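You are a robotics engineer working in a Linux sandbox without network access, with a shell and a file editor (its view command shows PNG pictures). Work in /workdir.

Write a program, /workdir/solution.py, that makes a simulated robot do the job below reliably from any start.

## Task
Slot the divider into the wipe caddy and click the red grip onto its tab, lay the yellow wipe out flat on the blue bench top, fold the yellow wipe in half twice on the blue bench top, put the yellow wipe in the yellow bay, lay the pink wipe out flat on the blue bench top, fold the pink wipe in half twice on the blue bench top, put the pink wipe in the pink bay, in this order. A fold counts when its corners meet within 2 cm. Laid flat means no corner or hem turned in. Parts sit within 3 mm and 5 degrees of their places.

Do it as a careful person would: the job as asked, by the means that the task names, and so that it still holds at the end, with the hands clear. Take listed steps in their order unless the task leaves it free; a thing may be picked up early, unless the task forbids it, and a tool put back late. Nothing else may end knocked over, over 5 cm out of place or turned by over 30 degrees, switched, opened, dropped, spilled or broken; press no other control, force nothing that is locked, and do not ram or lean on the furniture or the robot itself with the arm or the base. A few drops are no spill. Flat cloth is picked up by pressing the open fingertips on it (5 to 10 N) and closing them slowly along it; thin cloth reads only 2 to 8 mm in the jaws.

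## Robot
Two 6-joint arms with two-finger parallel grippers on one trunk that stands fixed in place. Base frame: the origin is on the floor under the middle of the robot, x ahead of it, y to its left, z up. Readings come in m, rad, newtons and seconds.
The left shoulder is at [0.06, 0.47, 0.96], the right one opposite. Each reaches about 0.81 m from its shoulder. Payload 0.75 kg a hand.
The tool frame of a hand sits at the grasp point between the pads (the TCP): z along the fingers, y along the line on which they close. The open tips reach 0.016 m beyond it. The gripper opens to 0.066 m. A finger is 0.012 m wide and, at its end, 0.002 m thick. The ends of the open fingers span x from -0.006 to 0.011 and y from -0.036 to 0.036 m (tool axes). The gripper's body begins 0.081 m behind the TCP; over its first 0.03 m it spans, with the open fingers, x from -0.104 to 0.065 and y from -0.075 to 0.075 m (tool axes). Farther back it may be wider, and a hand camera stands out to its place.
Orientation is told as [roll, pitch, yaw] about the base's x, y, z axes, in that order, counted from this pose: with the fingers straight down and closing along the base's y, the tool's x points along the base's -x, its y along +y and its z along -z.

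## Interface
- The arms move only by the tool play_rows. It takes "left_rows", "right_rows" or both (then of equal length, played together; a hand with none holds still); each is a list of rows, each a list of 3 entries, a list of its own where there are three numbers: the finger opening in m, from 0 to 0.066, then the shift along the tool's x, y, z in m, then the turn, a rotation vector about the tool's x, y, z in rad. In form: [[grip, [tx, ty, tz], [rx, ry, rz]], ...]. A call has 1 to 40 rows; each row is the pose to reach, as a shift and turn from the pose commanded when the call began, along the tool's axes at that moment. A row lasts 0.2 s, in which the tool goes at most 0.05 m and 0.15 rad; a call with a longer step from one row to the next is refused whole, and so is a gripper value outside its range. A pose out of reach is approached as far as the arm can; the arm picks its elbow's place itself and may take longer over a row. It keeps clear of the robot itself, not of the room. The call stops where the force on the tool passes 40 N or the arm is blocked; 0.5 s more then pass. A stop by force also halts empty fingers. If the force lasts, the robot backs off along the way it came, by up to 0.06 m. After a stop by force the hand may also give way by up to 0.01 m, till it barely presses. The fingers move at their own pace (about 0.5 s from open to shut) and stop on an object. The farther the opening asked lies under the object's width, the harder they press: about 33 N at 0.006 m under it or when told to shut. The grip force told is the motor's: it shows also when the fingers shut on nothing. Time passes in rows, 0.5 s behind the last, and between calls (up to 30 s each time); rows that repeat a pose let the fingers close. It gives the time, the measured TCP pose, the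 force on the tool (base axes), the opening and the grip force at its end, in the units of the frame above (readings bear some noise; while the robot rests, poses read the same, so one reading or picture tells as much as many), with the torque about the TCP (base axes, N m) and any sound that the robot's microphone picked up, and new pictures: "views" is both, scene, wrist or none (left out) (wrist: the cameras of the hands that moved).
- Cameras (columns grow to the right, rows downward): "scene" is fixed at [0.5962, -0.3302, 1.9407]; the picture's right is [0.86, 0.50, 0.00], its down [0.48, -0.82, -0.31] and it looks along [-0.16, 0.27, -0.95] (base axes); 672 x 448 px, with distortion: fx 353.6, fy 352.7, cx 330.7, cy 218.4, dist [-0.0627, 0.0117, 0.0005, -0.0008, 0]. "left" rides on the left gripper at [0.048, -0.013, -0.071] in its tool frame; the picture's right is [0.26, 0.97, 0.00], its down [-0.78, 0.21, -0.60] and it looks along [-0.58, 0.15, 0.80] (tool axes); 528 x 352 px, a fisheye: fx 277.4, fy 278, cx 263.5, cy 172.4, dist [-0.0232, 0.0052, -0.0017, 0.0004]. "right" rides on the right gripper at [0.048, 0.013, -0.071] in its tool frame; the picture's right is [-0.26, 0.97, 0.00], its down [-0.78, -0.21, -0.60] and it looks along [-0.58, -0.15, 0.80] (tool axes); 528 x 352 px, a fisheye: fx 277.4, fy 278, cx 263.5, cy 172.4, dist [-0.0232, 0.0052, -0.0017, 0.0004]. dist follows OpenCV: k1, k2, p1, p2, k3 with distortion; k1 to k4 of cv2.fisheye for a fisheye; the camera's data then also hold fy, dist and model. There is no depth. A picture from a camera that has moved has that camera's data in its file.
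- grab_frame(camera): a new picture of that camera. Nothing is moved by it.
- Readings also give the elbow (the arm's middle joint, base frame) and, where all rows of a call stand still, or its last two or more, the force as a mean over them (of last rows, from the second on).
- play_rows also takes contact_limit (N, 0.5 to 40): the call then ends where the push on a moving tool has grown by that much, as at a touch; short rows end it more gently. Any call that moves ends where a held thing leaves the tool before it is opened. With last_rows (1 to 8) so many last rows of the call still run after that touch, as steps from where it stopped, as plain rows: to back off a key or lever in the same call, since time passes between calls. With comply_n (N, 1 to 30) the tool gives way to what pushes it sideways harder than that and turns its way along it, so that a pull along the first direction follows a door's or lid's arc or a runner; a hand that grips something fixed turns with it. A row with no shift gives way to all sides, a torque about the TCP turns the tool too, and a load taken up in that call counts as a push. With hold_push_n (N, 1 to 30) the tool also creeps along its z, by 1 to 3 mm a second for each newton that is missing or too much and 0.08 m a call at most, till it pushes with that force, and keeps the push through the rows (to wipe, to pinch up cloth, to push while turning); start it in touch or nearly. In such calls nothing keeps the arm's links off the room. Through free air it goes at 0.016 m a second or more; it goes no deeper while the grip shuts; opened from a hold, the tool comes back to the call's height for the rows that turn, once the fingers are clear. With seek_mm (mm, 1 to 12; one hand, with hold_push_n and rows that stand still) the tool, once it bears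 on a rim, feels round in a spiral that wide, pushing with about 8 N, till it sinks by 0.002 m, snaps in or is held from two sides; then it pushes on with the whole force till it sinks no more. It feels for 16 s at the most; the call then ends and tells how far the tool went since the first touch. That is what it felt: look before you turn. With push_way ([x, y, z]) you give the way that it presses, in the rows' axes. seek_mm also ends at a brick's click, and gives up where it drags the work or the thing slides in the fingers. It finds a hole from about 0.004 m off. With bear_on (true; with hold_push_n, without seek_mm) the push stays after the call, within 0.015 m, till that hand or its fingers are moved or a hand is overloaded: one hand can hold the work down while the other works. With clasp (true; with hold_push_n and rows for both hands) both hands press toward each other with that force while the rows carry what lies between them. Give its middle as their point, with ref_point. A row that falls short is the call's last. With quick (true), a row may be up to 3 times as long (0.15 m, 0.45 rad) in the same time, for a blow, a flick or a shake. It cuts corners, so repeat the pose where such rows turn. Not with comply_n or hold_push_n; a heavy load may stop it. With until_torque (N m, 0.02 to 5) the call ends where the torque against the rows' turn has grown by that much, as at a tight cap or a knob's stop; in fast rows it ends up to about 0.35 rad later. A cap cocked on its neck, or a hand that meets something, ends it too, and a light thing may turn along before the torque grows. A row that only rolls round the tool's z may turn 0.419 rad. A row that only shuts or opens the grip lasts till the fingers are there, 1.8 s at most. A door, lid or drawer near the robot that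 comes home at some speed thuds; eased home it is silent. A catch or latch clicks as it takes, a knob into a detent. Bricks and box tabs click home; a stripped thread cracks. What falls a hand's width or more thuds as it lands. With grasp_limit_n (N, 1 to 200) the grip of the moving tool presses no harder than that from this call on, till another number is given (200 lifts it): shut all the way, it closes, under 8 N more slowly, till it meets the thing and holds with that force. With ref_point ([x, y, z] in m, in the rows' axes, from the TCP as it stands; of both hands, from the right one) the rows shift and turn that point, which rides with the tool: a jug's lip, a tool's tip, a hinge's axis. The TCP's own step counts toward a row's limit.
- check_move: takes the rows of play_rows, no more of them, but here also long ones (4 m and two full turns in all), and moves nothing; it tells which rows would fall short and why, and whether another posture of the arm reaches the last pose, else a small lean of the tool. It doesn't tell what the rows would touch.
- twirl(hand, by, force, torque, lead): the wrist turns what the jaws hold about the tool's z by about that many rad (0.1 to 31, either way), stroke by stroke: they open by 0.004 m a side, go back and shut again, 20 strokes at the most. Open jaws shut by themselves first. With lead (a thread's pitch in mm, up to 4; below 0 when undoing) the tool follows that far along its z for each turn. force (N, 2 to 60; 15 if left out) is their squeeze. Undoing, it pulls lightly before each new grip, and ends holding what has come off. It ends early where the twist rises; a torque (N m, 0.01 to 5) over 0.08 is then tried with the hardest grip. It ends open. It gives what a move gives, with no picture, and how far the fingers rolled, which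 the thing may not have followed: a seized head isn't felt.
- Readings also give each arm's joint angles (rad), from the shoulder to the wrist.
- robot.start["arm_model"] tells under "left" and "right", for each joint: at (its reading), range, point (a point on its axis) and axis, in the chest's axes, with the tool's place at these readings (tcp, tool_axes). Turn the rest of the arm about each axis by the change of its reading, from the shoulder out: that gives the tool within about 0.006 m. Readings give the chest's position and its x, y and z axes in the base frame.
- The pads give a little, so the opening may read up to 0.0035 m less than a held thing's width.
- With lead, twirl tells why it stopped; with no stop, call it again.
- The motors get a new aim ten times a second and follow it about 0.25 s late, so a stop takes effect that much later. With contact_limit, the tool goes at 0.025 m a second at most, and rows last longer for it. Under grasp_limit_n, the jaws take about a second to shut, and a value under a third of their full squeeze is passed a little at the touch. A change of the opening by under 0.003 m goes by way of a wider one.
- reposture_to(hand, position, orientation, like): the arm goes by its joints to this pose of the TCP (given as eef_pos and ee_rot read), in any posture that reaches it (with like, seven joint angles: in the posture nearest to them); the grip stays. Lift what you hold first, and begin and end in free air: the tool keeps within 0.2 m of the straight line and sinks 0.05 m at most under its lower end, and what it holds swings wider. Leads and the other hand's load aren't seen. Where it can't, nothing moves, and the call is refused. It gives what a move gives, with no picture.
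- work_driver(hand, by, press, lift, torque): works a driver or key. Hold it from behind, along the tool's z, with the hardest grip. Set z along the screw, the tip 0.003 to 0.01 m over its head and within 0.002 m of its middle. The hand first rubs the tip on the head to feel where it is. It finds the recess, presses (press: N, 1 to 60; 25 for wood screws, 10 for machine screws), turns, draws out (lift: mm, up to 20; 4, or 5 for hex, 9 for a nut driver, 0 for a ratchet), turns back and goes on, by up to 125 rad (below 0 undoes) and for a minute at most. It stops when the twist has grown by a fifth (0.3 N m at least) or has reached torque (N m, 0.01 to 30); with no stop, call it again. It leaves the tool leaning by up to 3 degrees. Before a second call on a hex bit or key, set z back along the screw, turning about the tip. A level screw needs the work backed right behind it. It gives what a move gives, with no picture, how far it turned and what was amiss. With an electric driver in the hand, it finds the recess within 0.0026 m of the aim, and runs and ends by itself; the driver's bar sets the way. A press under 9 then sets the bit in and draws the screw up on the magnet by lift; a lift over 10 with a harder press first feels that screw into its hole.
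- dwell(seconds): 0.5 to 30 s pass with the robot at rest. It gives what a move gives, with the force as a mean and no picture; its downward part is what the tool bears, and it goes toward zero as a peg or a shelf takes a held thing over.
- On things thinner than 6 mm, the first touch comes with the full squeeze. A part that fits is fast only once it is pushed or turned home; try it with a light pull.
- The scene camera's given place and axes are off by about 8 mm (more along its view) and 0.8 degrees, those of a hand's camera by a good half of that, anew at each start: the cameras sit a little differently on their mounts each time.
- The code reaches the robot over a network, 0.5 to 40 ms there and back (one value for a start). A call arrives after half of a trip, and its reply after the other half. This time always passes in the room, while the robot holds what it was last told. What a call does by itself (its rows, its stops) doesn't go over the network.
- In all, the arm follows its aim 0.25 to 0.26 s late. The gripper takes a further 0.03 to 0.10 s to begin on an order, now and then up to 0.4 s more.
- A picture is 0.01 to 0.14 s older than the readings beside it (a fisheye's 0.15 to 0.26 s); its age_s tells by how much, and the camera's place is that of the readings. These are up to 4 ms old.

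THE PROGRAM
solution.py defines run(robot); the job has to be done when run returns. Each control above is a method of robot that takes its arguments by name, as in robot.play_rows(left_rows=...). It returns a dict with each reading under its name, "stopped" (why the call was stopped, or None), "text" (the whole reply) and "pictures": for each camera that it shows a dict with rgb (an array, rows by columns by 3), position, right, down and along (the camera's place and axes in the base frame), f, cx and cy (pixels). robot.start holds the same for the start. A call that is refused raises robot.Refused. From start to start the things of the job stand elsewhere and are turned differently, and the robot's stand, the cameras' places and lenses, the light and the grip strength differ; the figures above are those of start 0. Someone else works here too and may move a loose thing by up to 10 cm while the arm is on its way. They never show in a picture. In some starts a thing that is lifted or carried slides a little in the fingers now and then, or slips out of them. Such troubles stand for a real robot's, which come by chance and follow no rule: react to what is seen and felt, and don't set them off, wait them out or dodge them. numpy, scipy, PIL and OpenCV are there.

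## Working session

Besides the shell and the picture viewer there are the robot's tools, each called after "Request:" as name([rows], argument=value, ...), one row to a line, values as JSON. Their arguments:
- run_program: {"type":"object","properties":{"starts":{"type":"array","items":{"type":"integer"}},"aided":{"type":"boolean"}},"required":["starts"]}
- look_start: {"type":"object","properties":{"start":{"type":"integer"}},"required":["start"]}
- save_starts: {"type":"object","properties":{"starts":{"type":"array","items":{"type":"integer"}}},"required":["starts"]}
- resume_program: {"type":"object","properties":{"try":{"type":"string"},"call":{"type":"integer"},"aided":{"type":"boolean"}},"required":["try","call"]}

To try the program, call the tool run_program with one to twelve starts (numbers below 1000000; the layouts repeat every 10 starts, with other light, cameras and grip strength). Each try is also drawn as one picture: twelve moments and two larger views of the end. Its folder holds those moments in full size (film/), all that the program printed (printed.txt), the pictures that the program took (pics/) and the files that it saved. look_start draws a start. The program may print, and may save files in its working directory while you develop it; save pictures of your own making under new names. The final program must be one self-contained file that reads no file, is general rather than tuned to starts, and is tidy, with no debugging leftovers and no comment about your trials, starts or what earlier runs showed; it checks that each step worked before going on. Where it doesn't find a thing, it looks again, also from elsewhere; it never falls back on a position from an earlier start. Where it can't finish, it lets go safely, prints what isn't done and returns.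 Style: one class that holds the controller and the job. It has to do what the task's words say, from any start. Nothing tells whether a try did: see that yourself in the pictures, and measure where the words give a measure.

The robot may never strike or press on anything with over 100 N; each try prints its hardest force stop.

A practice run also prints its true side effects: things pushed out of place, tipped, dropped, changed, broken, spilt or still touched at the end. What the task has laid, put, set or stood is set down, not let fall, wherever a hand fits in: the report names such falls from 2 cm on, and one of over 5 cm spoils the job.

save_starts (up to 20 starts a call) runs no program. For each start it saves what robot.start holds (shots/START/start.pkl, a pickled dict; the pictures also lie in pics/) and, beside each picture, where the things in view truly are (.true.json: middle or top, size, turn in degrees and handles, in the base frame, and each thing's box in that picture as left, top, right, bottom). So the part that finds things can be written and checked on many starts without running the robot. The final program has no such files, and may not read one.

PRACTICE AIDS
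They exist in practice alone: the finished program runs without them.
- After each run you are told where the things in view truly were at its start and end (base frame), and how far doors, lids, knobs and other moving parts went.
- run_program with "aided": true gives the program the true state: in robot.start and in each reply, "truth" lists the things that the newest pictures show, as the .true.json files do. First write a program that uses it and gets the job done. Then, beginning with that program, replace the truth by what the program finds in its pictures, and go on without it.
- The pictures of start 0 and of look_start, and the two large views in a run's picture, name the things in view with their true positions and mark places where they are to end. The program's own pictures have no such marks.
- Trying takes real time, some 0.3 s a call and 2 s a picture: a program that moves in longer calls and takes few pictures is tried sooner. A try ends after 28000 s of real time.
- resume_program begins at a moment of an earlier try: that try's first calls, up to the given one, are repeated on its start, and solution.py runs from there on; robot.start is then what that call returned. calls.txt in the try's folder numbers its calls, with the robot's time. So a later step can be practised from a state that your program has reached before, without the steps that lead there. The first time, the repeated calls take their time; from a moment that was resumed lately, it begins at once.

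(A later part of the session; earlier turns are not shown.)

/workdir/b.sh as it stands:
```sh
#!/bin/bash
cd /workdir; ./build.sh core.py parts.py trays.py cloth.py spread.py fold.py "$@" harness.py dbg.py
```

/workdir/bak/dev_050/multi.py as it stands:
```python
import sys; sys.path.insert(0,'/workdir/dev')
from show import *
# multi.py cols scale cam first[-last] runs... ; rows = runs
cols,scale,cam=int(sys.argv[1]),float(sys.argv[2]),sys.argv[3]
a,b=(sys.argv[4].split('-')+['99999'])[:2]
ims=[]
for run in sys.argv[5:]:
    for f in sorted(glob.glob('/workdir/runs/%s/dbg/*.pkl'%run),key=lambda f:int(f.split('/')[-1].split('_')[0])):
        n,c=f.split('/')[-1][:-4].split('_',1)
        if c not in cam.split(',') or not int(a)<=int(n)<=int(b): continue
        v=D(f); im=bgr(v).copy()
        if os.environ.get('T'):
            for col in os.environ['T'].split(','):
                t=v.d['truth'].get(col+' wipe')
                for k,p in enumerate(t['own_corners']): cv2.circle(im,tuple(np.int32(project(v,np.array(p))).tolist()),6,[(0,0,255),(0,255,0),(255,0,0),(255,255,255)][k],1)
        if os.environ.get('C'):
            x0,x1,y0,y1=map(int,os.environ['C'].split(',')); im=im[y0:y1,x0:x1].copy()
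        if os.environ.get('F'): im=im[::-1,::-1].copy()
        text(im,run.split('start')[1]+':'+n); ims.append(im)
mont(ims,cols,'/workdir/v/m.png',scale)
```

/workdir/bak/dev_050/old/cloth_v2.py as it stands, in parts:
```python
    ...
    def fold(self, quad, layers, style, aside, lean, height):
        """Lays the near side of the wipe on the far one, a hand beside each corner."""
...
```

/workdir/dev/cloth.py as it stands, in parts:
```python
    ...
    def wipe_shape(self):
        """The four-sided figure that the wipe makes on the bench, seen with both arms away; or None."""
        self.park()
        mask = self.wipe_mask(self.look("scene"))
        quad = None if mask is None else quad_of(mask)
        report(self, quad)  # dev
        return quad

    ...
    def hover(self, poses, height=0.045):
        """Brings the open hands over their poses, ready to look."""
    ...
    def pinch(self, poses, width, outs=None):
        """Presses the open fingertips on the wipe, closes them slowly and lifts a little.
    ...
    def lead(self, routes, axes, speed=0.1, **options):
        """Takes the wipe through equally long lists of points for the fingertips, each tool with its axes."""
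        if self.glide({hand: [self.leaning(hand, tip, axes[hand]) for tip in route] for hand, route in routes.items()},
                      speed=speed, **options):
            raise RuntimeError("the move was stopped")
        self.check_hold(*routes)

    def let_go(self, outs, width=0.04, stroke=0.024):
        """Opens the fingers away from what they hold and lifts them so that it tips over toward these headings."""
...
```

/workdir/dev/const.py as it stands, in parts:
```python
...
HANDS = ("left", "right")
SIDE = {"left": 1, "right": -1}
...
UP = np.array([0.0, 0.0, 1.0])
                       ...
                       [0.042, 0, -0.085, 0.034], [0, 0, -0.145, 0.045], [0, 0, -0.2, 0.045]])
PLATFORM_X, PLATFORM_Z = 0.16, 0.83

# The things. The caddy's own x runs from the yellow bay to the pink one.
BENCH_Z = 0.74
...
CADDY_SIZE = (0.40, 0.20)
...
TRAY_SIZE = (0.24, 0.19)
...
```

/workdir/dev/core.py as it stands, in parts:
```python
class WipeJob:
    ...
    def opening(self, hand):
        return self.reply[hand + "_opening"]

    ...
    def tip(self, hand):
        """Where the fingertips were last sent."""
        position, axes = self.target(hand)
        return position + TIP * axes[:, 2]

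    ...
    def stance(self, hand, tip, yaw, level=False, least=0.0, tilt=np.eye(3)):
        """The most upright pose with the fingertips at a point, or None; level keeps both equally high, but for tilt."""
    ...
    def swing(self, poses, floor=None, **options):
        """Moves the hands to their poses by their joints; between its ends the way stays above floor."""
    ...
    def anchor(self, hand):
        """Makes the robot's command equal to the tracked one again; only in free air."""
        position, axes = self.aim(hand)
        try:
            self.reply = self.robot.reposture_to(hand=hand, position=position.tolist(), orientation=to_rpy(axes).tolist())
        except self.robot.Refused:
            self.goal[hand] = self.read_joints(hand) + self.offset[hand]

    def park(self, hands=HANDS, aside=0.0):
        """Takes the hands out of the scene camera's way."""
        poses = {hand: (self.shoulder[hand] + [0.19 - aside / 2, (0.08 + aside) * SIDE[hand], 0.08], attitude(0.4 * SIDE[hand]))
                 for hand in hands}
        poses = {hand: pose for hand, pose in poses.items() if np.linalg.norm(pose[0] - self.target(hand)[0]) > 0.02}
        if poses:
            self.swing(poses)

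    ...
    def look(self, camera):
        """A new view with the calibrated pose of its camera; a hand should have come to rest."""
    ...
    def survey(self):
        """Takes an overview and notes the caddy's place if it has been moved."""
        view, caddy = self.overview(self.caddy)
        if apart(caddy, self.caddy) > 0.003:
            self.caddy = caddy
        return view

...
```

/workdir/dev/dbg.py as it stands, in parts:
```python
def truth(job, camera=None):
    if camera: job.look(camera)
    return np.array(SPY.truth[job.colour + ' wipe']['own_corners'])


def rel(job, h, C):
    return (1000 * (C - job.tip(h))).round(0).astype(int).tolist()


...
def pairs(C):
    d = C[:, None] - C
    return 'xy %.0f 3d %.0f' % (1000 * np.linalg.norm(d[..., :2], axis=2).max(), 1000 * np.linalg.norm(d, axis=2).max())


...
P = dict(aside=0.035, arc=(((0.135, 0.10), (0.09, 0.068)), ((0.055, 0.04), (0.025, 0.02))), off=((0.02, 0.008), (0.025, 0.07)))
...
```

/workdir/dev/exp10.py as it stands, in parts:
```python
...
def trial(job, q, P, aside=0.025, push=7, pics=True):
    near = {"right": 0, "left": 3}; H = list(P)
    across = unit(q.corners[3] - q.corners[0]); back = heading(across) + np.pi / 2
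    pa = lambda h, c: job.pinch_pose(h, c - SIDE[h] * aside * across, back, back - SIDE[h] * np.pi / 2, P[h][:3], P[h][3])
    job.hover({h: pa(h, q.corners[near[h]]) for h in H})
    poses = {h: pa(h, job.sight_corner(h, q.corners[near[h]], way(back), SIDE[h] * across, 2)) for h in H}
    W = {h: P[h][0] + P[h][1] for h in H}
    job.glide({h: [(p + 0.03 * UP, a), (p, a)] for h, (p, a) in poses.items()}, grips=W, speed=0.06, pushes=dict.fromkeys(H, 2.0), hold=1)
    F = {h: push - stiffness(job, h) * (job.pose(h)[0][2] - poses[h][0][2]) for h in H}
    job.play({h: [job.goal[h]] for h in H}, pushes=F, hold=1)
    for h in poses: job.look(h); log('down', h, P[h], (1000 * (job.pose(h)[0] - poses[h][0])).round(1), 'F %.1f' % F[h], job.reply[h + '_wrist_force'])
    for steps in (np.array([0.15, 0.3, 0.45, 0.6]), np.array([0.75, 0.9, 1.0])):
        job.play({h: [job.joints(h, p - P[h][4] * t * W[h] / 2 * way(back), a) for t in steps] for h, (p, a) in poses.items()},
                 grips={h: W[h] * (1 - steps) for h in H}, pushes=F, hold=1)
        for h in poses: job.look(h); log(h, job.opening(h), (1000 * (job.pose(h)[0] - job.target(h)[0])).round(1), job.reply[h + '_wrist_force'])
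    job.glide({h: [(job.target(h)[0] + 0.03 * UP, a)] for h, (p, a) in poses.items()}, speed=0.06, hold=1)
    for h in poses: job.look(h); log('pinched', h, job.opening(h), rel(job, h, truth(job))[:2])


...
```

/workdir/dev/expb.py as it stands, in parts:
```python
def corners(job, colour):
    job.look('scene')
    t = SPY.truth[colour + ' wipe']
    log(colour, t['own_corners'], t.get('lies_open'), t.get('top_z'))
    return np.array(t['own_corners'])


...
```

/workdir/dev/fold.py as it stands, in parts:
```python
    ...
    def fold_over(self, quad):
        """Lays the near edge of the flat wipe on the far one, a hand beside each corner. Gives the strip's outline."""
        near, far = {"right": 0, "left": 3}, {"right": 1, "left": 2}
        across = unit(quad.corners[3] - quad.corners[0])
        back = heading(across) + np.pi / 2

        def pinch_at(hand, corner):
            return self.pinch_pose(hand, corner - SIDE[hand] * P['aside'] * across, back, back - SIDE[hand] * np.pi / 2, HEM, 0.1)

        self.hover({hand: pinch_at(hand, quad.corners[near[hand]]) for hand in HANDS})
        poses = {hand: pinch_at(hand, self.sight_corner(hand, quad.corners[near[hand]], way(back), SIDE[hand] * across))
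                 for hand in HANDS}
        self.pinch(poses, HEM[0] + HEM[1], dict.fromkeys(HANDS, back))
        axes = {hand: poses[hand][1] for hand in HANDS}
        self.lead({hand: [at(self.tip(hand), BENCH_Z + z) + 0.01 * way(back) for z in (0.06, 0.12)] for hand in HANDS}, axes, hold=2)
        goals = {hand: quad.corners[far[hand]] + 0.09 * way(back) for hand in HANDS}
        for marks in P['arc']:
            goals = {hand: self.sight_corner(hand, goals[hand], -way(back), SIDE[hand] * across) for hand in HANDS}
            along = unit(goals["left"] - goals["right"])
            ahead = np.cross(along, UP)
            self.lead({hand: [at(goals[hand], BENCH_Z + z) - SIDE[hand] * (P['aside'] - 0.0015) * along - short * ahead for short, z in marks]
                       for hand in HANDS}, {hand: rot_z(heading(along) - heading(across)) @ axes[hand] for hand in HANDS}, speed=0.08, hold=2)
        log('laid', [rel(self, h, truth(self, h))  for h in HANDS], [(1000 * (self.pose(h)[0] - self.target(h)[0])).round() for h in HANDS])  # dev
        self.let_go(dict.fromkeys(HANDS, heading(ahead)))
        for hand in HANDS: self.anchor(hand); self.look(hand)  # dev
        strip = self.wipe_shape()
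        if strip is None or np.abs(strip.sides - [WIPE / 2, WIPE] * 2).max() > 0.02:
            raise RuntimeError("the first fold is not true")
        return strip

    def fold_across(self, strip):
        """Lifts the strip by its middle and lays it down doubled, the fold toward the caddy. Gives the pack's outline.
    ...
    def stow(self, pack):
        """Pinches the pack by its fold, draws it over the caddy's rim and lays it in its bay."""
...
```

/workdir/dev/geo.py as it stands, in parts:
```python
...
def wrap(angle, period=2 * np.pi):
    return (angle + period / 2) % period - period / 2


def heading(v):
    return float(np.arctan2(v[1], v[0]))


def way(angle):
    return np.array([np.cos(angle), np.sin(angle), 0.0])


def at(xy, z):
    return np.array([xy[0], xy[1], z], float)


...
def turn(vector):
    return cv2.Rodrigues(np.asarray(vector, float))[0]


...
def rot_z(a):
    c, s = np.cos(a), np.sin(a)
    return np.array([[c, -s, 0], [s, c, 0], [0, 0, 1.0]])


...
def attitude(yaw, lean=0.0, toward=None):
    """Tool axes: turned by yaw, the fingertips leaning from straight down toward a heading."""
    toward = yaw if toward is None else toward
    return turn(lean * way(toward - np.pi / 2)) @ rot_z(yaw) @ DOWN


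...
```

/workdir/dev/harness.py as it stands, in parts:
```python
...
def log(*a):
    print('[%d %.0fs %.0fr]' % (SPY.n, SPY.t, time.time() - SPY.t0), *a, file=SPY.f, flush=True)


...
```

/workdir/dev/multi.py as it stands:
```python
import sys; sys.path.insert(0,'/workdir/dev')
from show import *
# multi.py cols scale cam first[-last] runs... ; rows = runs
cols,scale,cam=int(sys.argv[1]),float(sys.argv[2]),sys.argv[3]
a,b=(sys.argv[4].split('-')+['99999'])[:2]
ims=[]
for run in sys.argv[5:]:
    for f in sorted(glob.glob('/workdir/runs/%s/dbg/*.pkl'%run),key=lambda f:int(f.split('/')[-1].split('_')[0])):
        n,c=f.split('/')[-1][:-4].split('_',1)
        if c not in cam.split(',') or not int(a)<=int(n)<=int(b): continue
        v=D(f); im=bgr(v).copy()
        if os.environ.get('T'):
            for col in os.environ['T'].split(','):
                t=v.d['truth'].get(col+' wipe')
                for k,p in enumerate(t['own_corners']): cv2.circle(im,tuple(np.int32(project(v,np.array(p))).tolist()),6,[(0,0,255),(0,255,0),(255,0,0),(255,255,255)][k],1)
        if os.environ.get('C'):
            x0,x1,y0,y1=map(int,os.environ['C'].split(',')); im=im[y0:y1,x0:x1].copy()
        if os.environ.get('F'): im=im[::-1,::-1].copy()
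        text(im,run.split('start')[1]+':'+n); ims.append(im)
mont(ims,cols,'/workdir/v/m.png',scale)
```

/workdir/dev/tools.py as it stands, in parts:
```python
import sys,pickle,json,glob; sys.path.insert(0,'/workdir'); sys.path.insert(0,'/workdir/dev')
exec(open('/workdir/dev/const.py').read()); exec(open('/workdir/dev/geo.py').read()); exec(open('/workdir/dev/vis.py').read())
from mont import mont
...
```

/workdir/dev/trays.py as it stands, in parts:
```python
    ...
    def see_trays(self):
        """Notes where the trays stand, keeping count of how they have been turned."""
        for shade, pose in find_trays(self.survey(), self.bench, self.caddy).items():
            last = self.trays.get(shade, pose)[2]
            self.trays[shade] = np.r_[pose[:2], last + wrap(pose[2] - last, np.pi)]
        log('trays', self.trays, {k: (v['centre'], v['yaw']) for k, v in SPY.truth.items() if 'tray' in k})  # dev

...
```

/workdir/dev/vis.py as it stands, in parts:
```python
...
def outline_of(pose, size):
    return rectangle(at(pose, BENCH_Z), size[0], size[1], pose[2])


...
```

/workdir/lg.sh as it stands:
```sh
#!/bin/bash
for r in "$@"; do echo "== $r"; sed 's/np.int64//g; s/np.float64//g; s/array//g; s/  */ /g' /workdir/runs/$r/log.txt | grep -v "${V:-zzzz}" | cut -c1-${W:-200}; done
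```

View /workdir/v/m.png

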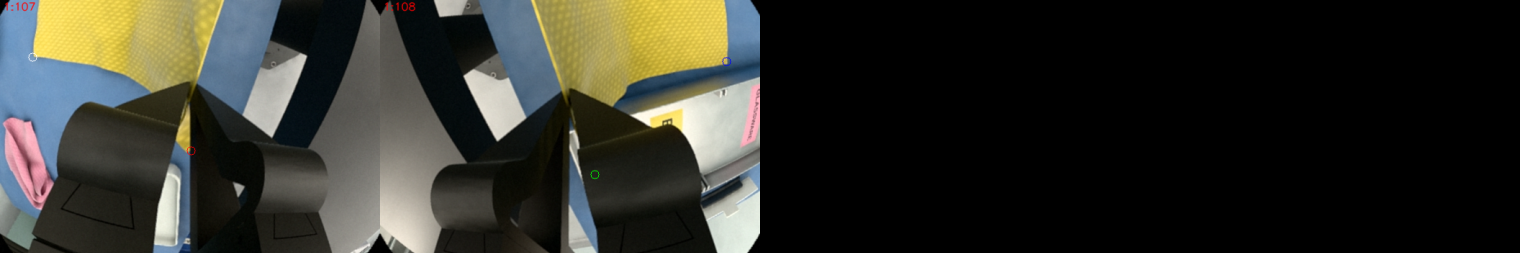

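```bash
cd /workdir; python3 - <<'E'
p='/workdir/dev/fold.py'; s=open(p).read()
s=s.replace('''        self.lead({hand: [at(self.tip(hand), BENCH_Z + z) + 0.01 * way(back) for z in (0.06, 0.12)] for hand in HANDS}, axes, hold=2)
        goals = {hand: quad.corners[far[hand]] + 0.09 * way(back) for hand in HANDS}
''','''        tops = {hand: at(self.tip(hand), BENCH_Z + 0.13) + (min(map(self.tip, HANDS), key=lambda tip: tip[0])[0] - NEAREST) * way(back) for hand in HANDS}
        self.lead({hand: [tops[hand]] for hand in HANDS}, axes, hold=2)
        goals = {hand: tops[hand] - 0.205 * way(back) + SIDE[hand] * P['aside'] * across for hand in HANDS}
''').replace('''near, far = {"right": 0, "left": 3}, {"right": 1, "left": 2}''','''near = {"right": 0, "left": 3}''')
open(p,'w').write(s)
p='/workdir/dev/const.py'; s=open(p).read()
s=s.replace('PLATFORM_X, PLATFORM_Z = 0.16, 0.83\n','PLATFORM_X, PLATFORM_Z = 0.16, 0.83\nNEAREST = 0.28\n')
open(p,'w').write(s)
E
./b.sh
```

```text
(no output)
```

Request:
resume_program(try="050_start1", call=94, aided=true)

```text
start 1: the program ran to its end; ended at 226 s after 28 calls; force stops 0; side effects: wp pink tub was pushed out of place; picture: runs/056_start1/film.png
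truly, at the start (base frame, m): divider middle [0.543, -0.45, 0.779], turned 6.0 degrees; red grip middle [0.417, -0.503, 0.751], turned -1.0 degrees; yellow wipe middle [0.339, 0.402, 0.763], its own corners [[0.313, 0.513, 0.745], [0.333, 0.418, 0.745], [0.443, 0.306, 0.77], [0.256, 0.418, 0.745]], 28% lying open; blue bench top top [0.51, 0.05, 0.74], turned -90.0 degrees; yellow bay top [0.355, -0.25, 0.744], turned -90.0 degrees; pink wipe middle [0.567, 0.41, 0.758], its own corners [[0.59, 0.487, 0.741], [0.525, 0.414, 0.741], [0.534, 0.272, 0.744], [0.682, 0.458, 0.741]], 32% lying open; pink bay top [0.555, -0.25, 0.744], turned -90.0 degrees; wipe caddy middle [0.455, -0.25, 0.76], turned -90.0 degrees; white wash tray middle [0.343, 0.409, 0.752], turned -81.0 degrees; black wash tray middle [0.498, 0.059, 0.752], turned -142.0 degrees
truly, at the end (base frame, m): divider middle [0.543, -0.45, 0.779], turned 6.0 degrees; red grip middle [0.417, -0.503, 0.751], turned -1.0 degrees; yellow wipe middle [0.425, -0.001, 0.743], its own corners [[0.492, 0.138, 0.751], [0.479, -0.149, 0.754], [0.5, -0.149, 0.741], [0.499, 0.146, 0.745]], 52% lying open; blue bench top top [0.51, 0.05, 0.74], turned -90.0 degrees; yellow bay top [0.355, -0.25, 0.744], turned -90.0 degrees; pink wipe middle [0.567, 0.41, 0.758], its own corners [[0.59, 0.487, 0.741], [0.525, 0.414, 0.741], [0.534, 0.272, 0.744], [0.682, 0.458, 0.741]], 32% lying open; pink bay top [0.555, -0.25, 0.744], turned -90.0 degrees; white wash tray middle [0.343, 0.409, 0.752], turned -81.0 degrees; divider rest middle [0.543, -0.45, 0.752], turned 6.0 degrees
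```

```bash
cd /workdir; R=$(ls runs | tail -1); V='trays\|fit_c\|CHECK' W=260 ./lg.sh $R; T=yellow python3 dev/multi.py 4 0.72 left,right,scene 109 $R
```

```text
== 056_start1
[0 193s 0r] resumed ['/workdir/runs/050_start1/ck_94.pkl'] ((0.00019999999999997797), '/workdir/runs/050_start1/ck_94.pkl')
[96 193s 2r] STATE yellow [[273, 163, 7], [260, -123, 10], [541, -149, 1], [561, 146, 10]] open 0.97 top 19 sides [289, 286, 282, 296] xy 411 3d 411
[96 193s 2r] QUAD ([[262, -122], [542, -151], [568, 144], [273, 160]], 'sides', [281, 296, 295, 282], 'gaps', [0, 2, 8, 3], 'bends', [4, 3, 4, 3])
[100 202s 9r] corner left 3 4 truth (0, [2, 0, 7])
[101 202s 10r] corner right 1 -1 truth (1, [-1, -2, 10])
[102 203s 11r] down {'left': ([-1.6, 0.3, 0.4], (0.12)), 'right': ([-0.1, -1.9, 1.3], (0.12))}
[105 208s 21r] pinched [0.0017, 0.0017]
[107 210s 26r] corner left 14 -8 truth (3, [-6, 0, 11])
[108 210s 27r] corner right 9 19 truth (2, [-1, 1, 1])
[110 213s 33r] corner left -4 1 truth (3, [-5, -1, 11])
[111 213s 34r] corner right 3 None truth (2, [0, 1, 1])
[114 216s 41r] laid [[[7, 25, 1], [-12, -263, 13], [23, -263, -19], [21, 31, -10]], [[13, 254, 1], [-6, -34, 13], [29, -34, -19], [27, 260, -10]]] [([-2., -5., -1.]), ([-4., 4., -1.])]
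[122 226s 50r] STATE yellow [[492, 138, 11], [479, -149, 14], [500, -149, 1], [499, 146, 5]] open 0.52 top 16 sides [12, 287, 25, 295] xy 296 3d 296
[122 226s 50r] QUAD ([[349, -153], [500, -154], [505, 144], [359, 143]], 'sides', [151, 297, 146, 297], 'gaps', [5, 2, 7, 1], 'bends', [3, 2, 1, 1])
```

View /workdir/v/m.png

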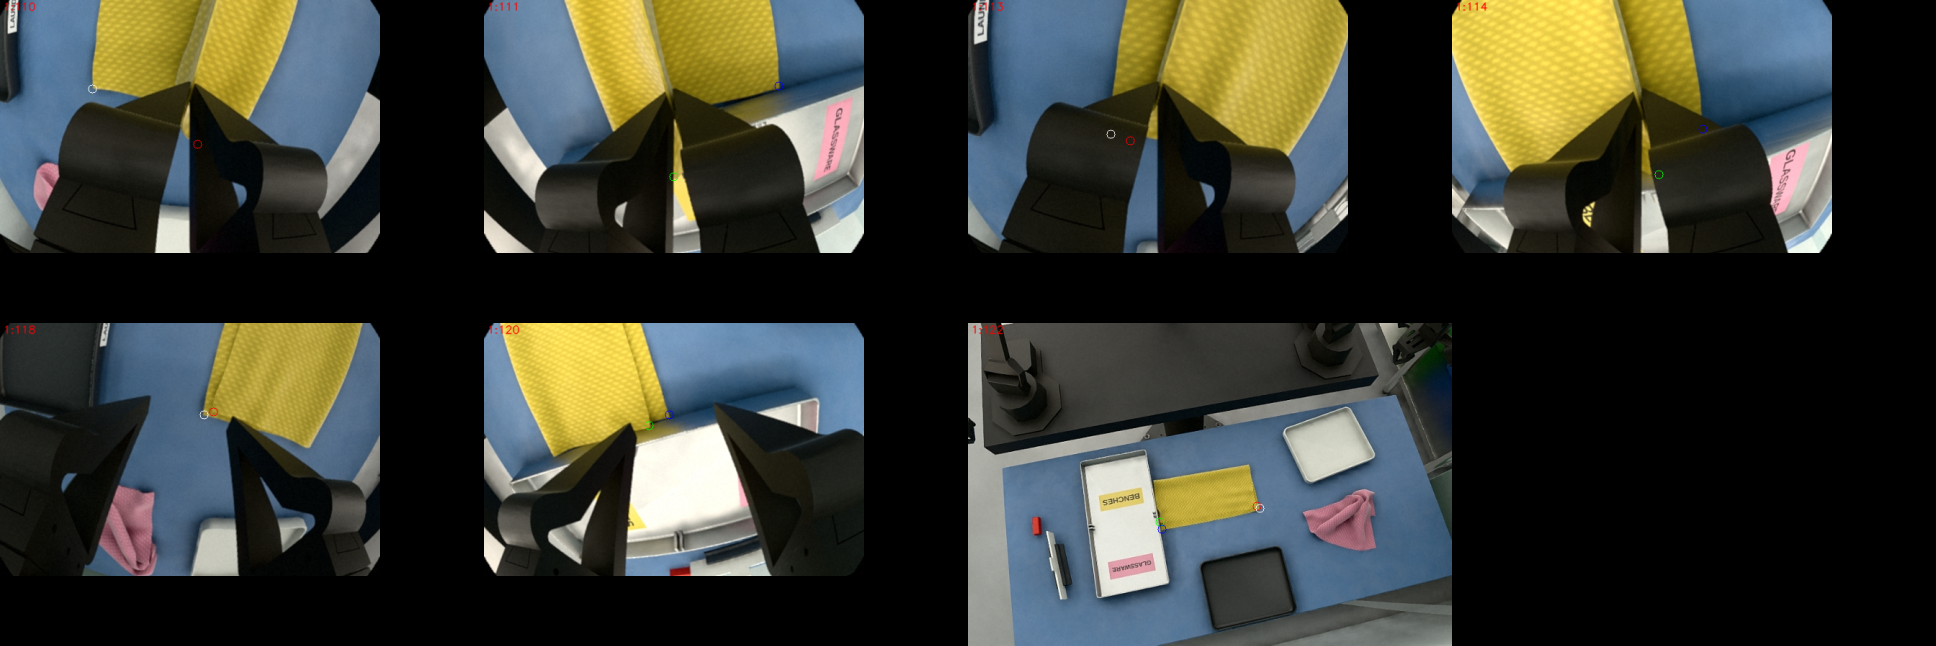

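```bash
cd /workdir; sed -i 's/^P = dict.*/P = dict(aside=0.03, arc=(((0.135, 0.10), (0.085, 0.068)), ((0.044, 0.04), (0.012, 0.02))), off=((0.02, 0.008), (0.025, 0.07)))/' dev/dbg.py; ./b.sh; cat > cmd.txt <<'E'
job.colour='yellow'
job.see_trays(); job.wall = outline_of(job.caddy, CADDY_SIZE)[:, 1].max(); job.site = np.array([0.28, job.wall + 0.185, BENCH_Z])
job.stow(job.fold_across(job.fold_over(job.wipe_shape())))
job.survey(); log(job.caddy)
E
```

```text
(no output)
```

Request:
resume_program(try="050_start1", call=94, aided=true)

```text
start 1: the program ran to its end; ended at 265 s after 45 calls; force stops 0; side effects: wp pink tub was pushed out of place; picture: runs/057_start1/film.png
truly, at the start (base frame, m): divider middle [0.543, -0.45, 0.779], turned 6.0 degrees; red grip middle [0.417, -0.503, 0.751], turned -1.0 degrees; yellow wipe middle [0.339, 0.402, 0.763], its own corners [[0.313, 0.513, 0.745], [0.333, 0.418, 0.745], [0.443, 0.306, 0.77], [0.256, 0.418, 0.745]], 28% lying open; blue bench top top [0.51, 0.05, 0.74], turned -90.0 degrees; yellow bay top [0.355, -0.25, 0.744], turned -90.0 degrees; pink wipe middle [0.567, 0.41, 0.758], its own corners [[0.59, 0.487, 0.741], [0.525, 0.414, 0.741], [0.534, 0.272, 0.744], [0.682, 0.458, 0.741]], 32% lying open; pink bay top [0.555, -0.25, 0.744], turned -90.0 degrees; wipe caddy middle [0.455, -0.25, 0.76], turned -90.0 degrees; white wash tray middle [0.343, 0.409, 0.752], turned -81.0 degrees; black wash tray middle [0.498, 0.059, 0.752], turned -142.0 degrees
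truly, at the end (base frame, m): divider middle [0.543, -0.45, 0.779], turned 6.0 degrees; red grip middle [0.417, -0.503, 0.751], turned -1.0 degrees; yellow wipe middle [0.351, 0.022, 0.748], its own corners [[0.428, 0.069, 0.744], [0.435, 0.039, 0.741], [0.344, 0.143, 0.741], [0.281, 0.131, 0.748]], 33% lying open; blue bench top top [0.51, 0.05, 0.74], turned -90.0 degrees; yellow bay top [0.355, -0.25, 0.744], turned -90.0 degrees; pink wipe middle [0.567, 0.41, 0.758], its own corners [[0.59, 0.487, 0.741], [0.525, 0.414, 0.741], [0.534, 0.272, 0.744], [0.682, 0.458, 0.741]], 32% lying open; pink bay top [0.555, -0.25, 0.744], turned -90.0 degrees; white wash tray middle [0.343, 0.409, 0.752], turned -81.0 degrees; divider rest middle [0.543, -0.45, 0.752], turned 6.0 degrees
```

Request:
resume_program(try="025_start7", call=186, aided=true)

```text
start 7: the program ran to its end; ended at 390 s after 61 calls; force stops 0; side effects: none; picture: runs/058_start7/film.png
truly, at the start (base frame, m): divider middle [0.628, -0.429, 0.779], turned 9.0 degrees; red grip middle [0.444, -0.522, 0.751], turned 74.0 degrees; yellow wipe middle [0.341, 0.409, 0.764], its own corners [[0.316, 0.518, 0.745], [0.33, 0.421, 0.745], [0.439, 0.32, 0.774], [0.283, 0.446, 0.745]], 21% lying open; blue bench top top [0.51, 0.05, 0.74], turned -90.0 degrees; yellow bay top [0.355, -0.25, 0.744], turned -90.0 degrees; pink wipe middle [0.558, 0.413, 0.764], its own corners [[0.588, 0.489, 0.741], [0.534, 0.406, 0.741], [0.537, 0.286, 0.741], [0.667, 0.435, 0.759]], 24% lying open; pink bay top [0.555, -0.25, 0.744], turned -90.0 degrees; white wash tray middle [0.35, 0.426, 0.752], turned -85.0 degrees; black wash tray middle [0.67, 0.303, 0.752], turned -83.0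 degrees
truly, at the end (base frame, m): divider middle [0.628, -0.429, 0.779], turned 9.0 degrees; red grip middle [0.444, -0.522, 0.751], turned 74.0 degrees; yellow wipe middle [0.364, -0.25, 0.751], its own corners [[0.433, -0.184, 0.745], [0.435, -0.188, 0.753], [0.431, -0.169, 0.757], [0.379, -0.173, 0.749]], 25% lying open; blue bench top top [0.51, 0.05, 0.74], turned -90.0 degrees; yellow bay top [0.357, -0.252, 0.744], turned -91.0 degrees; pink wipe middle [0.558, 0.413, 0.764], its own corners [[0.588, 0.489, 0.741], [0.534, 0.406, 0.741], [0.537, 0.286, 0.741], [0.667, 0.435, 0.759]], 24% lying open; pink bay top [0.557, -0.255, 0.744], turned -91.0 degrees; white wash tray middle [0.35, 0.426, 0.752], turned -85.0 degrees
```

```bash
cd /workdir; R=$(ls runs | tail -2); V='trays\|CHECK\|resumed\|down\|corner' W=220 ./lg.sh $R
```

```text
== 057_start1
[95 193s 1r] fit_caddy 149 149 [ 0.1 -0. -1.1]
[96 193s 2r] STATE yellow [[273, 163, 7], [260, -123, 10], [541, -149, 1], [561, 146, 10]] open 0.97 top 19 sides [289, 286, 282, 296] xy 411 3d 411
[96 193s 2r] QUAD ([[262, -122], [542, -151], [568, 144], [273, 160]], 'sides', [281, 296, 295, 282], 'gaps', [0, 2, 8, 3], 'bends', [4, 3, 4, 3])
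[105 208s 19r] pinched [0.0018, 0.0018]
[114 215s 39r] laid [[[-5, 26, 13], [-18, -254, 30], [22, -266, -19], [7, 27, -9]], [[2, 263, 13], [-11, -17, 30], [29, -29, -19], [14, 264, -9]]] [([-4., -7., -0.]), ([-5., 7., -1.])]
[122 225s 49r] STATE yellow [[487, 143, 10], [498, -146, 6], [498, -147, 1], [484, 147, 4]] open 0.51 top 10 sides [8, 289, 5, 294] xy 294 3d 294
[122 225s 49r] QUAD ([[354, -154], [499, -153], [489, 144], [345, 140]], 'sides', [145, 298, 144, 294], 'gaps', [3, 4, 5, 2], 'bends', [1, 1, 1, 1])
[128 240s 71r] pinched [0.008]
[130 246s 96r] hang [[17, 42, -137], [73, 13, -111], [26, -95, -198], [-51, -83, -199]]
[132 252s 116r] combed [[44, 134, -30], [58, 101, -34], [0, 113, -34], [-75, 161, -31]]
[139 265s 145r] STATE yellow [[428, 69, 4], [435, 39, 1], [344, 143, 1], [281, 131, 8]] open 0.33 top 28 sides [160, 31, 138, 65] xy 179 3d 180
[139 265s 145r] QUAD ([[328, -90], [457, -90], [387, 140], [244, 113]], 'sides', [129, 240, 146, 220], 'gaps', [8, 24, 37, 15], 'bends', [21, 23, 10, 4])
[139 265s 145r] Traceback (most recent call last):
 File "solution.py", line 1819, in run
 exec(open('/workdir/cmd.txt').read(), {**globals(), 'job': job, 'start': start})
 ~~~~^^^^^^^^^^^^^^^^^^^^^^^^^^^^^^^^^^^^^^^^^^^^^^^^^^^^^^^^^^^^^^^^^^^^^^^^^^^^
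 File "<string>", line 3, in <module>
 File "solution.py", line 1650, in fold_across
 raise RuntimeError("the second fold is not true")
RuntimeError: the second fold is not true

== 058_start7
[187 289s 1r] fit_caddy 151 147 [-0.5 0.6 -1.7]
[188 289s 2r] STATE yellow [[280, -127, 1], [565, -125, 1], [573, 155, 6], [283, 158, 15]] open 1.0 top 15 sides [285, 285, 280, 290] xy 407 3d 407
[188 289s 2r] QUAD ([[274, -132], [566, -131], [564, 160], [274, 160]], 'sides', [292, 291, 290, 293], 'gaps', [9, 9, 6, 5], 'bends', [3, 2, 2, 2])
[197 304s 26r] pinched [0.0019, 0.0019]
[206 312s 59r] laid [[[8, -265, 11], [23, -256, -19], [22, 27, -14], [4, 3, 21]], [[-4, -27, 11], [10, -18, -19], [9, 265, -14], [-9, 241, 21]]] [([ 0., -1., -1.]), ([-2., 0., -2.])]
[214 322s 76r] STATE yellow [[489, -111, 19], [488, -107, 1], [485, 178, 2], [498, 169, 1]] open 0.5 top 19 sides [281, 18, 285, 16] xy 289 3d 290
[214 322s 76r] QUAD ([[344, -119], [489, -115], [482, 178], [346, 178]], 'sides', [144, 293, 136, 297], 'gaps', [7, 8, 6, 3], 'bends', [2, 5, 2, 2])
[220 336s 109r] pinched [0.0032]
[222 343s 137r] hang [[71, -13, -121], [61, -5, -121], [59, 22, -121], [44, 38, -119]]
[224 348s 159r] combed [[75, 102, -34], [67, 105, -27], [87, 99, -27], [85, 97, -26]]
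[231 362s 192r] STATE yellow [[430, 38, 1], [422, 41, 7], [443, 36, 6], [442, 34, 7]] open 0.26 top 34 sides [14, 10, 22, 2] xy 22 3d 22
[231 362s 192r] QUAD ([[288, -103], [430, -94], [438, 37], [278, 54]], 'sides', [142, 131, 160, 158], 'gaps', [5, 6, 3, 17], 'bends', [1, 1, 3, 2])
[237 374s 220r] pinched [0.0027]
[239 378s 236r] hang xy 67 3d 67
[246 390s 277r] STATE yellow [[433, -184, 5], [435, -188, 13], [431, -169, 17], [379, -173, 9]] open 0.25 top 37 sides [55, 9, 20, 53] xy 58 3d 58
[246 390s 277r] QUAD None
[247 390s 278r] fit_caddy 123 121 [-0.6 0.4 -1.2]
[247 390s 278r] [ 0.4545 -0.2547 -0.0105]
```

```bash
cd /workdir; ls runs | sed -n '/^03[1-9]\|^04/p' | tr '\n' ' '; for r in $(ls runs | sed -n '/^04[0-4]/p'); do V='CHECK\|resumed\|QUAD\|down' W=200 ./lg.sh $r | head -14; done; cat dev/expf.py | head -70
```

```text
031_start7 032_start7 033_start7 034_start7 035_start7 036_start7 037_start7 038_start7 039_start7 040_start7 041_start7 042_start7 043_start7 044_start7 045_start7 046_start7 047_start7 048_start7 049_start7 == 040_start7
[231 346s 1r] STATE turned [[0.302, -0.045, 0.756], [0.304, -0.055, 0.741], [0.582, -0.047, 0.741], [0.582, -0.041, 0.743]] open 0.51 top 0.756 sides [0.28 0.018 0.278 0.006]
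[236 354s 7r] corner left 1 -1 truth ((0), ([ 20., -131., 16.]))
[237 354s 8r] corner right 2 1 truth ((1), ([9., 8., 1.]))
[243 360s 19r] left 0.0085 [ 1. -0.6 1.5] [3.0, -0.9, 3.9]
[244 360s 20r] right 0.0145 [5.3 1.3 2.1] [5.9, 6.2, 0.3]
[246 361s 24r] left 0.0005 [4.5 0.2 1.5] [5.8, -5.6, 0.5]
[247 361s 25r] right 0.0029 [5.9 0.6 2.2] [6.5, 6.3, 2.1]
[248 362s 27r] STOP stopped in row 4 (left hand): the held thing left the tool; the commanded pose is now the measured one
[249 362s 28r] pinched left 0.0 [[11, -105, 11], [11, -109, -1]]
[250 362s 29r] pinched right 0.0026 [[3, -5, 11], [2, -9, -1]]
== 041_start7
[231 346s 1r] STATE turned [[0.302, -0.045, 0.756], [0.304, -0.055, 0.741], [0.582, -0.047, 0.741], [0.582, -0.041, 0.743]] open 0.51 top 0.756 sides [0.28 0.018 0.278 0.006]
[251 373s 49r] left lean 0.38 off 0.0 [(-1.6, 2.7), (0.1, 2.1), (2.0, 1.7), (4.0, 2.6), (6.1, 3.8), (7.8, 5.3), (4.1, 2.6), (0.1, 1.9)]
[251 373s 49r] right lean 0.38 off 0.0 [(-1.7, 5.0), (0.4, 4.1), (2.1, 3.4), (3.9, 4.4), (6.2, 5.5), (7.9, 6.8), (3.9, 4.5), (0.3, 4.0)]
[267 392s 98r] left lean 0.38 off 0.05 [(-3.6, 3.6), (-1.7, 2.5), (0.2, 2.0), (2.2, 3.0), (4.0, 4.1), (0.1, 2.2)]
[267 392s 98r] right lean 0.38 off 0.05 [(-3.6, 5.6), (-1.5, 4.7), (0.4, 4.4), (2.2, 5.1), (4.1, 6.3), (0.2, 4.3)]
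[283 410s 145r] left lean 0.38 off 0.05 [(-3.7, 3.4), (-1.8, 2.4), (0.2, 2.0), (2.1, 3.0), (4.0, 3.8), (0.1, 1.9)]
[283 410s 145r] right lean 0.38 off 0.05 [(-3.6, 5.5), (-1.5, 4.4), (0.3, 3.9), (2.2, 4.8), (4.1, 5.9), (0.1, 4.1)]
[299 429s 162r] left lean 0.38 off 0.05 [(-4.0, 2.0), (-1.9, 1.5), (0.1, 0.2), (2.1, 1.4), (4.0, 2.6), (0.2, 0.3)]
[299 429s 162r] right lean 0.38 off 0.05 [(-4.0, 3.7), (-1.9, 3.0), (0.1, 2.0), (1.9, 3.1), (3.9, 4.2), (0.0, 1.9)]
== 042_start7
[231 346s 1r] STATE turned [[0.302, -0.045, 0.756], [0.304, -0.055, 0.741], [0.582, -0.047, 0.741], [0.582, -0.041, 0.743]] open 0.51 top 0.756 sides [0.28 0.018 0.278 0.006]
[236 354s 9r] corner left 1 -1 truth ((0), ([ 20., -131., 16.]))
[237 354s 9r] corner right 2 1 truth ((1), ([9., 8., 1.]))
[243 360s 23r] left 0.0139 [ 2.5 -0.4 1.1] [4.4, -5.7, 2.8]
[244 360s 24r] right 0.0139 [4.7 1.7 3.4] [4.4, 4.7, 1.0]
[246 361s 30r] left 0.002 [ 4.7 -0.3 2. ] [7.4, -5.5, 0.7]
[247 361s 31r] right 0.0031 [3.7 2.4 3.6] [5.8, 5.2, 1.7]
[249 362s 36r] pinched left 0.0019 [[11, -108, 7], [10, -104, -6]]
[250 362s 37r] pinched right 0.0027 [[4, -10, 7], [3, -6, -6]]
== 043_start7
[231 346s 1r] STATE turned [[0.302, -0.045, 0.756], [0.304, -0.055, 0.741], [0.582, -0.047, 0.741], [0.582, -0.041, 0.743]] open 0.51 top 0.756 sides [0.28 0.018 0.278 0.006]
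[236 354s 9r] corner left 1 -1 truth ((0), ([ 20., -131., 16.]))
[237 354s 10r] corner right 2 1 truth ((1), ([9., 8., 1.]))
[243 360s 25r] left 0.0133 [-0.7 -4. 0.9] [-5.2, 4.3, 10.1]
[244 360s 26r] right 0.0139 [-1.2 4.8 3.3] [-6.5, -4.7, 10.6]
[246 361s 32r] left 0.0029 [-3.9 -5.8 1.8] [-5.1, 4.0, 11.0]
[247 361s 33r] right 0.0026 [-4.7 6.1 3.2] [-6.9, -5.2, 10.5]
[249 362s 40r] pinched left 0.0026 [[10, -106, 7], [8, -104, -5]]
[250 362s 41r] pinched right 0.0024 [[3, -8, 7], [1, -6, -5]]
== 044_start7
[218 321s 1r] STATE turned [[0.503, -0.108, 0.756], [0.513, -0.107, 0.741], [0.507, 0.17, 0.741], [0.5, 0.17, 0.743]] open 0.5 top 0.756 sides [0.278 0.018 0.277 0.007]
[224 332s 18r] shut 0.0027 [-2.3 -2.3 -1. ]
[231 350s 70r] hang 0.0026 [[80, -14, -118], [72, 7, -122], [69, 28, -123], [61, 36, -123]]
[233 354s 84r] laid [[87, 86, -7], [78, 96, 2], [81, 114, 10], [68, 117, 4]]
[235 356s 90r] opened [[86, 104, -7], [78, 116, 2], [81, 134, 8], [69, 137, 1]]
[240 364s 102r] STATE pack [[0.475, 0.134, 0.741], [0.466, 0.144, 0.75], [0.47, 0.162, 0.757], [0.458, 0.165, 0.749]] open 0.26 top 0.77 sides [0.036 0.016 0.02 0.015]


def vcatch(job, h, corner, out, yaw, inset=0.025, gap=0.007, tilt=0.07, push=7, slide=1.0, lift=0.02):
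    middle = at(corner, BENCH_Z + 0.0005) + (gap - inset) / 2 * way(out)
    axes = turn(tilt * way(out + np.pi / 2)) @ job.stance(h, middle, yaw, level=True)[1]
    pos = middle - TIP * axes[:, 2]
    job.swing({h: (pos + 0.04 * UP, axes)}, grips={h: inset + gap}, floor=0.84)
    job.anchor(h)
    job.move(h, pos, speed=0.06)
    job.play({h: [job.goal[h]] * 2}, pushes={h: [push / 2, push]}, hold=1)
    log('down err', (1000 * (job.pose(h)[0] - pos)).round(1))
    end = pos - slide * (inset + gap) / 2 * way(out)
    job.play({h: [job.joints(h, p, axes) for p in np.linspace(pos, end, 6)[1:]]}, grips={h: np.linspace(inset + gap, 0, 6)[1:]}, pushes={h: push})
    log('shut err', (1000 * (job.pose(h)[0] - end)).round(1), job.opening(h))
    job.move(h, end + lift * UP - lift * 0.5 * way(out), speed=0.06, hold=1)
    job.look(h)
    log('caught', job.opening(h), rel(job, h, truth(job)))


def arc(job, ends, yaws, height, rest=0.006, n=8):
    routes = {}
    for h in ends:
        a, ya = job.tip(h), job.yaw(h)
        routes[h] = []
        for t in np.linspace(0, 1, n + 1)[1:]:
            s = (1 - np.cos(np.pi * t)) / 2 * 0.5 + t * 0.5
            p = a + s * (at(ends[h], BENCH_Z + rest) - a) + height * np.sin(np.pi * t) * UP
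            routes[h].append(np.r_[p, ya + t * wrap(yaws[h] - ya)])
    job.carry(routes, speed=0.1, hold=1)



def trial(job, h, k, inset, gap=0.007, dz=0.0022, push=7, slide=1.0, rows=5, pat=True):
    tilt = dz / (inset + gap)
    C = truth(job, 'scene'); out = heading(C[k] - C[(k + 2) % 4]); yaw = out + SIDE[h] * np.pi / 2 * (1 if k in (0, 3) else -1)
    d0 = np.linalg.norm((C[k] - C[(k + 2) % 4])[:2]); z0 = C[k][2] - BENCH_Z
    middle = at(C[k], BENCH_Z + 0.0005) + (gap - inset) / 2 * way(out)
    axes = turn(tilt * way(out + np.pi / 2)) @ job.stance(h, middle, yaw, level=True)[1]
    pos = middle - TIP * axes[:, 2]
    job.swing({h: (pos + 0.02 * UP, axes)}, grips={h: inset + gap}, floor=None if np.linalg.norm(job.target(h)[0] - pos) < 0.1 else 0.85)
    job.move(h, pos, speed=0.06)
    job.play({h: [job.goal[h]] * 2}, pushes={h: [push / 2, push]}, hold=1)
    e = 1000 * (job.pose(h)[0] - pos)
    end = pos - slide * (inset + gap) / 2 * way(out)
    job.play({h: [job.joints(h, p, axes) for p in np.linspace(pos, end, rows + 1)[1:]]}, grips={h: np.linspace(inset + gap, 0, rows + 1)[1:]}, pushes={h: push})
    job.move(h, end + 0.015 * UP + 0.004 * way(out), speed=0.06, hold=1)
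    job.look(h); D = truth(job); p, R = job.pose(h); tip = p + TIP * R[:, 2]
    msg = 'k%d in %d gap %d dz %.1f push %d slide %.1f z0 %.0f | err %.1f z %.1f | open %.1f out %.0f up %.0f reach %.0f' % (
        k, 1000 * inset, 1000 * gap, 1000 * dz, push, slide, 1000 * z0, e @ way(out), e[2], 1000 * job.opening(h), 1000 * (D[k] - tip) @ way(out), 1000 * (D[k] - tip)[2],
        1000 * (np.linalg.norm(tip - D[(k + 2) % 4]) - d0))
    job.move(h, end + 0.006 * UP + 0.008 * way(out), speed=0.06)
    job.set_grip({h: 0.012})
    job.shift(h, (inset + 0.004) * way(out), speed=0.04)
    job.shift(h, 0.03 * UP, hold=2)
    job.look(h); D = truth(job)
    msg += ' | after: diag %.0f (%.0f) z %.0f' % (1000 * np.linalg.norm((D[k] - D[(k + 2) % 4])[:2]), 1000 * d0, 1000 * (D[k][2] - BENCH_Z))
    if pat and D[k][2] > BENCH_Z + 0.003:
        job.move(h, at(D[k], pos[2] + 0.02) - 0.003 * way(out), grip=0.004)
        job.shift(h, -0.019 * UP, speed=0.06); job.play({h: [job.goal[h]] * 2}, pushes={h: 4}, hold=1); job.shift(h, 0.02 * UP)
        D = truth(job, 'scene')
        msg += ' | pat: diag %.0f z %.0f' % (1000 * np.linalg.norm((D[k] - D[(k + 2) % 4])[:2]), 1000 * (D[k][2] - BENCH_Z))
    log(msg)
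```

```bash
cd /workdir; cat > dev/expt.py <<'E'


def towel(self, strip, from_spine, width=0.064, look=True, lean=0.0, reach=None):
    yaw = heading(strip.corners[2:].mean(0) - strip.corners[:2].mean(0)) - np.pi / 2
    middle = at(strip.corners[[0, 3]].mean(0), BENCH_Z + 0.0015) + from_spine * way(yaw)
    hand, tray = "left", self.trays["white"]
    pose = self.stance(hand, middle, yaw, True)
    self.hover({hand: pose})
    self.pinch({hand: pose}, width)
    log('gathered', rel(self, hand, truth(self, 'left')))
    square = wrap(tray[2], np.pi / 2)
    ahead = way(square - np.pi / 2)
    rim = at(tray, BENCH_Z) + np.max((outline_of(tray, TRAY_SIZE) - at(tray, BENCH_Z)) @ ahead) * ahead
    axes = {hand: turn(lean * way(square - np.pi / 2)) @ rot_z(square - yaw) @ pose[1]}
    self.lead({hand: [middle + 0.24 * UP]}, axes, hold=3)
    if look:
        ax = attitude(0.75, 1.1)
        self.swing({'right': (middle + 0.14 * UP + ax @ [0.06, 0.0, -0.22], ax)}, hold=2)
        self.look('right'); self.park(['right'])
    C = truth(self, 'scene'); log('hang', self.opening(hand), rel(self, hand, C), pairs(C))
    drop = self.tip(hand)[2] - C[:, 2].max()
    start = rim - 0.08 * ahead
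    side = (C.mean(0) - self.tip(hand))[0] - 0.06
    marks = ((-0.08, drop + 0.035), (-0.04, drop + 0.012), (0.02, drop), (0.06, drop - 0.01), (0.11, drop - 0.045), (0.16, 0.05), (0.21, 0.035))
    self.lead({hand: [start + 0.24 * UP] + [rim + past * ahead + z * UP for past, z in marks]}, axes)
    end = np.array([self.site[0] + 0.075, self.wall + 0.10, BENCH_Z])
    self.lead({hand: [end + [0, 0.04, 0.03], end + [0, 0, 0.012]]}, {hand: rot_z(-yaw) @ pose[1]}, hold=1)
    self.let_go({hand: -np.pi / 2})
    self.anchor(hand); self.look(hand)
    return self.wipe_shape()
E
./b.sh expt.py; cat > cmd.txt <<'E'
towel(job, job.wipe_shape(), 0.02)
E
```

```text
(no output)
```

Request:
resume_program(try="057_start1", call=122, aided=true)

```text
start 1: the program ran to its end; ended at 281 s after 22 calls; force stops 0; side effects: wp pink tub was pushed out of place; picture: runs/059_start1/film.png
truly, at the start (base frame, m): divider middle [0.543, -0.45, 0.779], turned 6.0 degrees; red grip middle [0.417, -0.503, 0.751], turned -1.0 degrees; yellow wipe middle [0.339, 0.402, 0.763], its own corners [[0.313, 0.513, 0.745], [0.333, 0.418, 0.745], [0.443, 0.306, 0.77], [0.256, 0.418, 0.745]], 28% lying open; blue bench top top [0.51, 0.05, 0.74], turned -90.0 degrees; yellow bay top [0.355, -0.25, 0.744], turned -90.0 degrees; pink wipe middle [0.567, 0.41, 0.758], its own corners [[0.59, 0.487, 0.741], [0.525, 0.414, 0.741], [0.534, 0.272, 0.744], [0.682, 0.458, 0.741]], 32% lying open; pink bay top [0.555, -0.25, 0.744], turned -90.0 degrees; wipe caddy middle [0.455, -0.25, 0.76], turned -90.0 degrees; white wash tray middle [0.343, 0.409, 0.752], turned -81.0 degrees; black wash tray middle [0.498, 0.059, 0.752], turned -142.0 degrees
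truly, at the end (base frame, m): divider middle [0.543, -0.45, 0.779], turned 6.0 degrees; red grip middle [0.417, -0.503, 0.751], turned -1.0 degrees; yellow wipe middle [0.376, 0.011, 0.746], its own corners [[0.382, 0.107, 0.75], [0.42, 0.079, 0.741], [0.406, 0.098, 0.741], [0.386, 0.124, 0.748]], 28% lying open; blue bench top top [0.51, 0.05, 0.74], turned -90.0 degrees; yellow bay top [0.355, -0.25, 0.744], turned -90.0 degrees; pink wipe middle [0.567, 0.41, 0.758], its own corners [[0.59, 0.487, 0.741], [0.525, 0.414, 0.741], [0.534, 0.272, 0.744], [0.682, 0.458, 0.741]], 32% lying open; pink bay top [0.555, -0.25, 0.744], turned -90.0 degrees; white wash tray middle [0.343, 0.409, 0.752], turned -81.0 degrees; divider rest middle [0.543, -0.45, 0.752], turned 6.0 degrees
```

```bash
cd /workdir; R=$(ls runs | tail -1); V='trays\|CHECK\|down\|corner' W=220 ./lg.sh $R;  T=yellow python3 dev/multi.py 3 0.9 left,right,scene 124 $R
```

```text
== 059_start1
[0 225s 0r] resumed ['/workdir/runs/057_start1/ck_122.pkl'] ((0.00020000000000000573), '/workdir/runs/057_start1/ck_122.pkl')
[123 225s 1r] STATE yellow [[487, 143, 10], [498, -146, 6], [498, -147, 1], [484, 147, 4]] open 0.51 top 10 sides [8, 289, 5, 294] xy 294 3d 294
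[123 225s 1r] QUAD ([[354, -154], [499, -153], [489, 144], [345, 140]], 'sides', [145, 298, 144, 294], 'gaps', [3, 3, 5, 2], 'bends', [1, 1, 1, 1])
[129 239s 46r] pinched [0.0055]
[130 239s 48r] gathered [[96, 146, -7], [103, -138, -11], [105, -139, -15], [93, 150, -12]]
[135 258s 129r] hang 0.005 [[17, 10, -172], [52, -14, -161], [40, 3, -170], [19, 7, -190]] xy 42 3d 49
[144 281s 226r] STATE yellow [[382, 107, 10], [420, 79, 1], [406, 98, 1], [386, 124, 8]] open 0.28 top 32 sides [18, 48, 24, 34] xy 56 3d 57
[144 281s 226r] QUAD ([[341, -91], [479, -27], [389, 129], [276, 39]], 'sides', [153, 180, 145, 146], 'gaps', [6, 13, 10, 22], 'bends', [2, 2, 26, 2])
```

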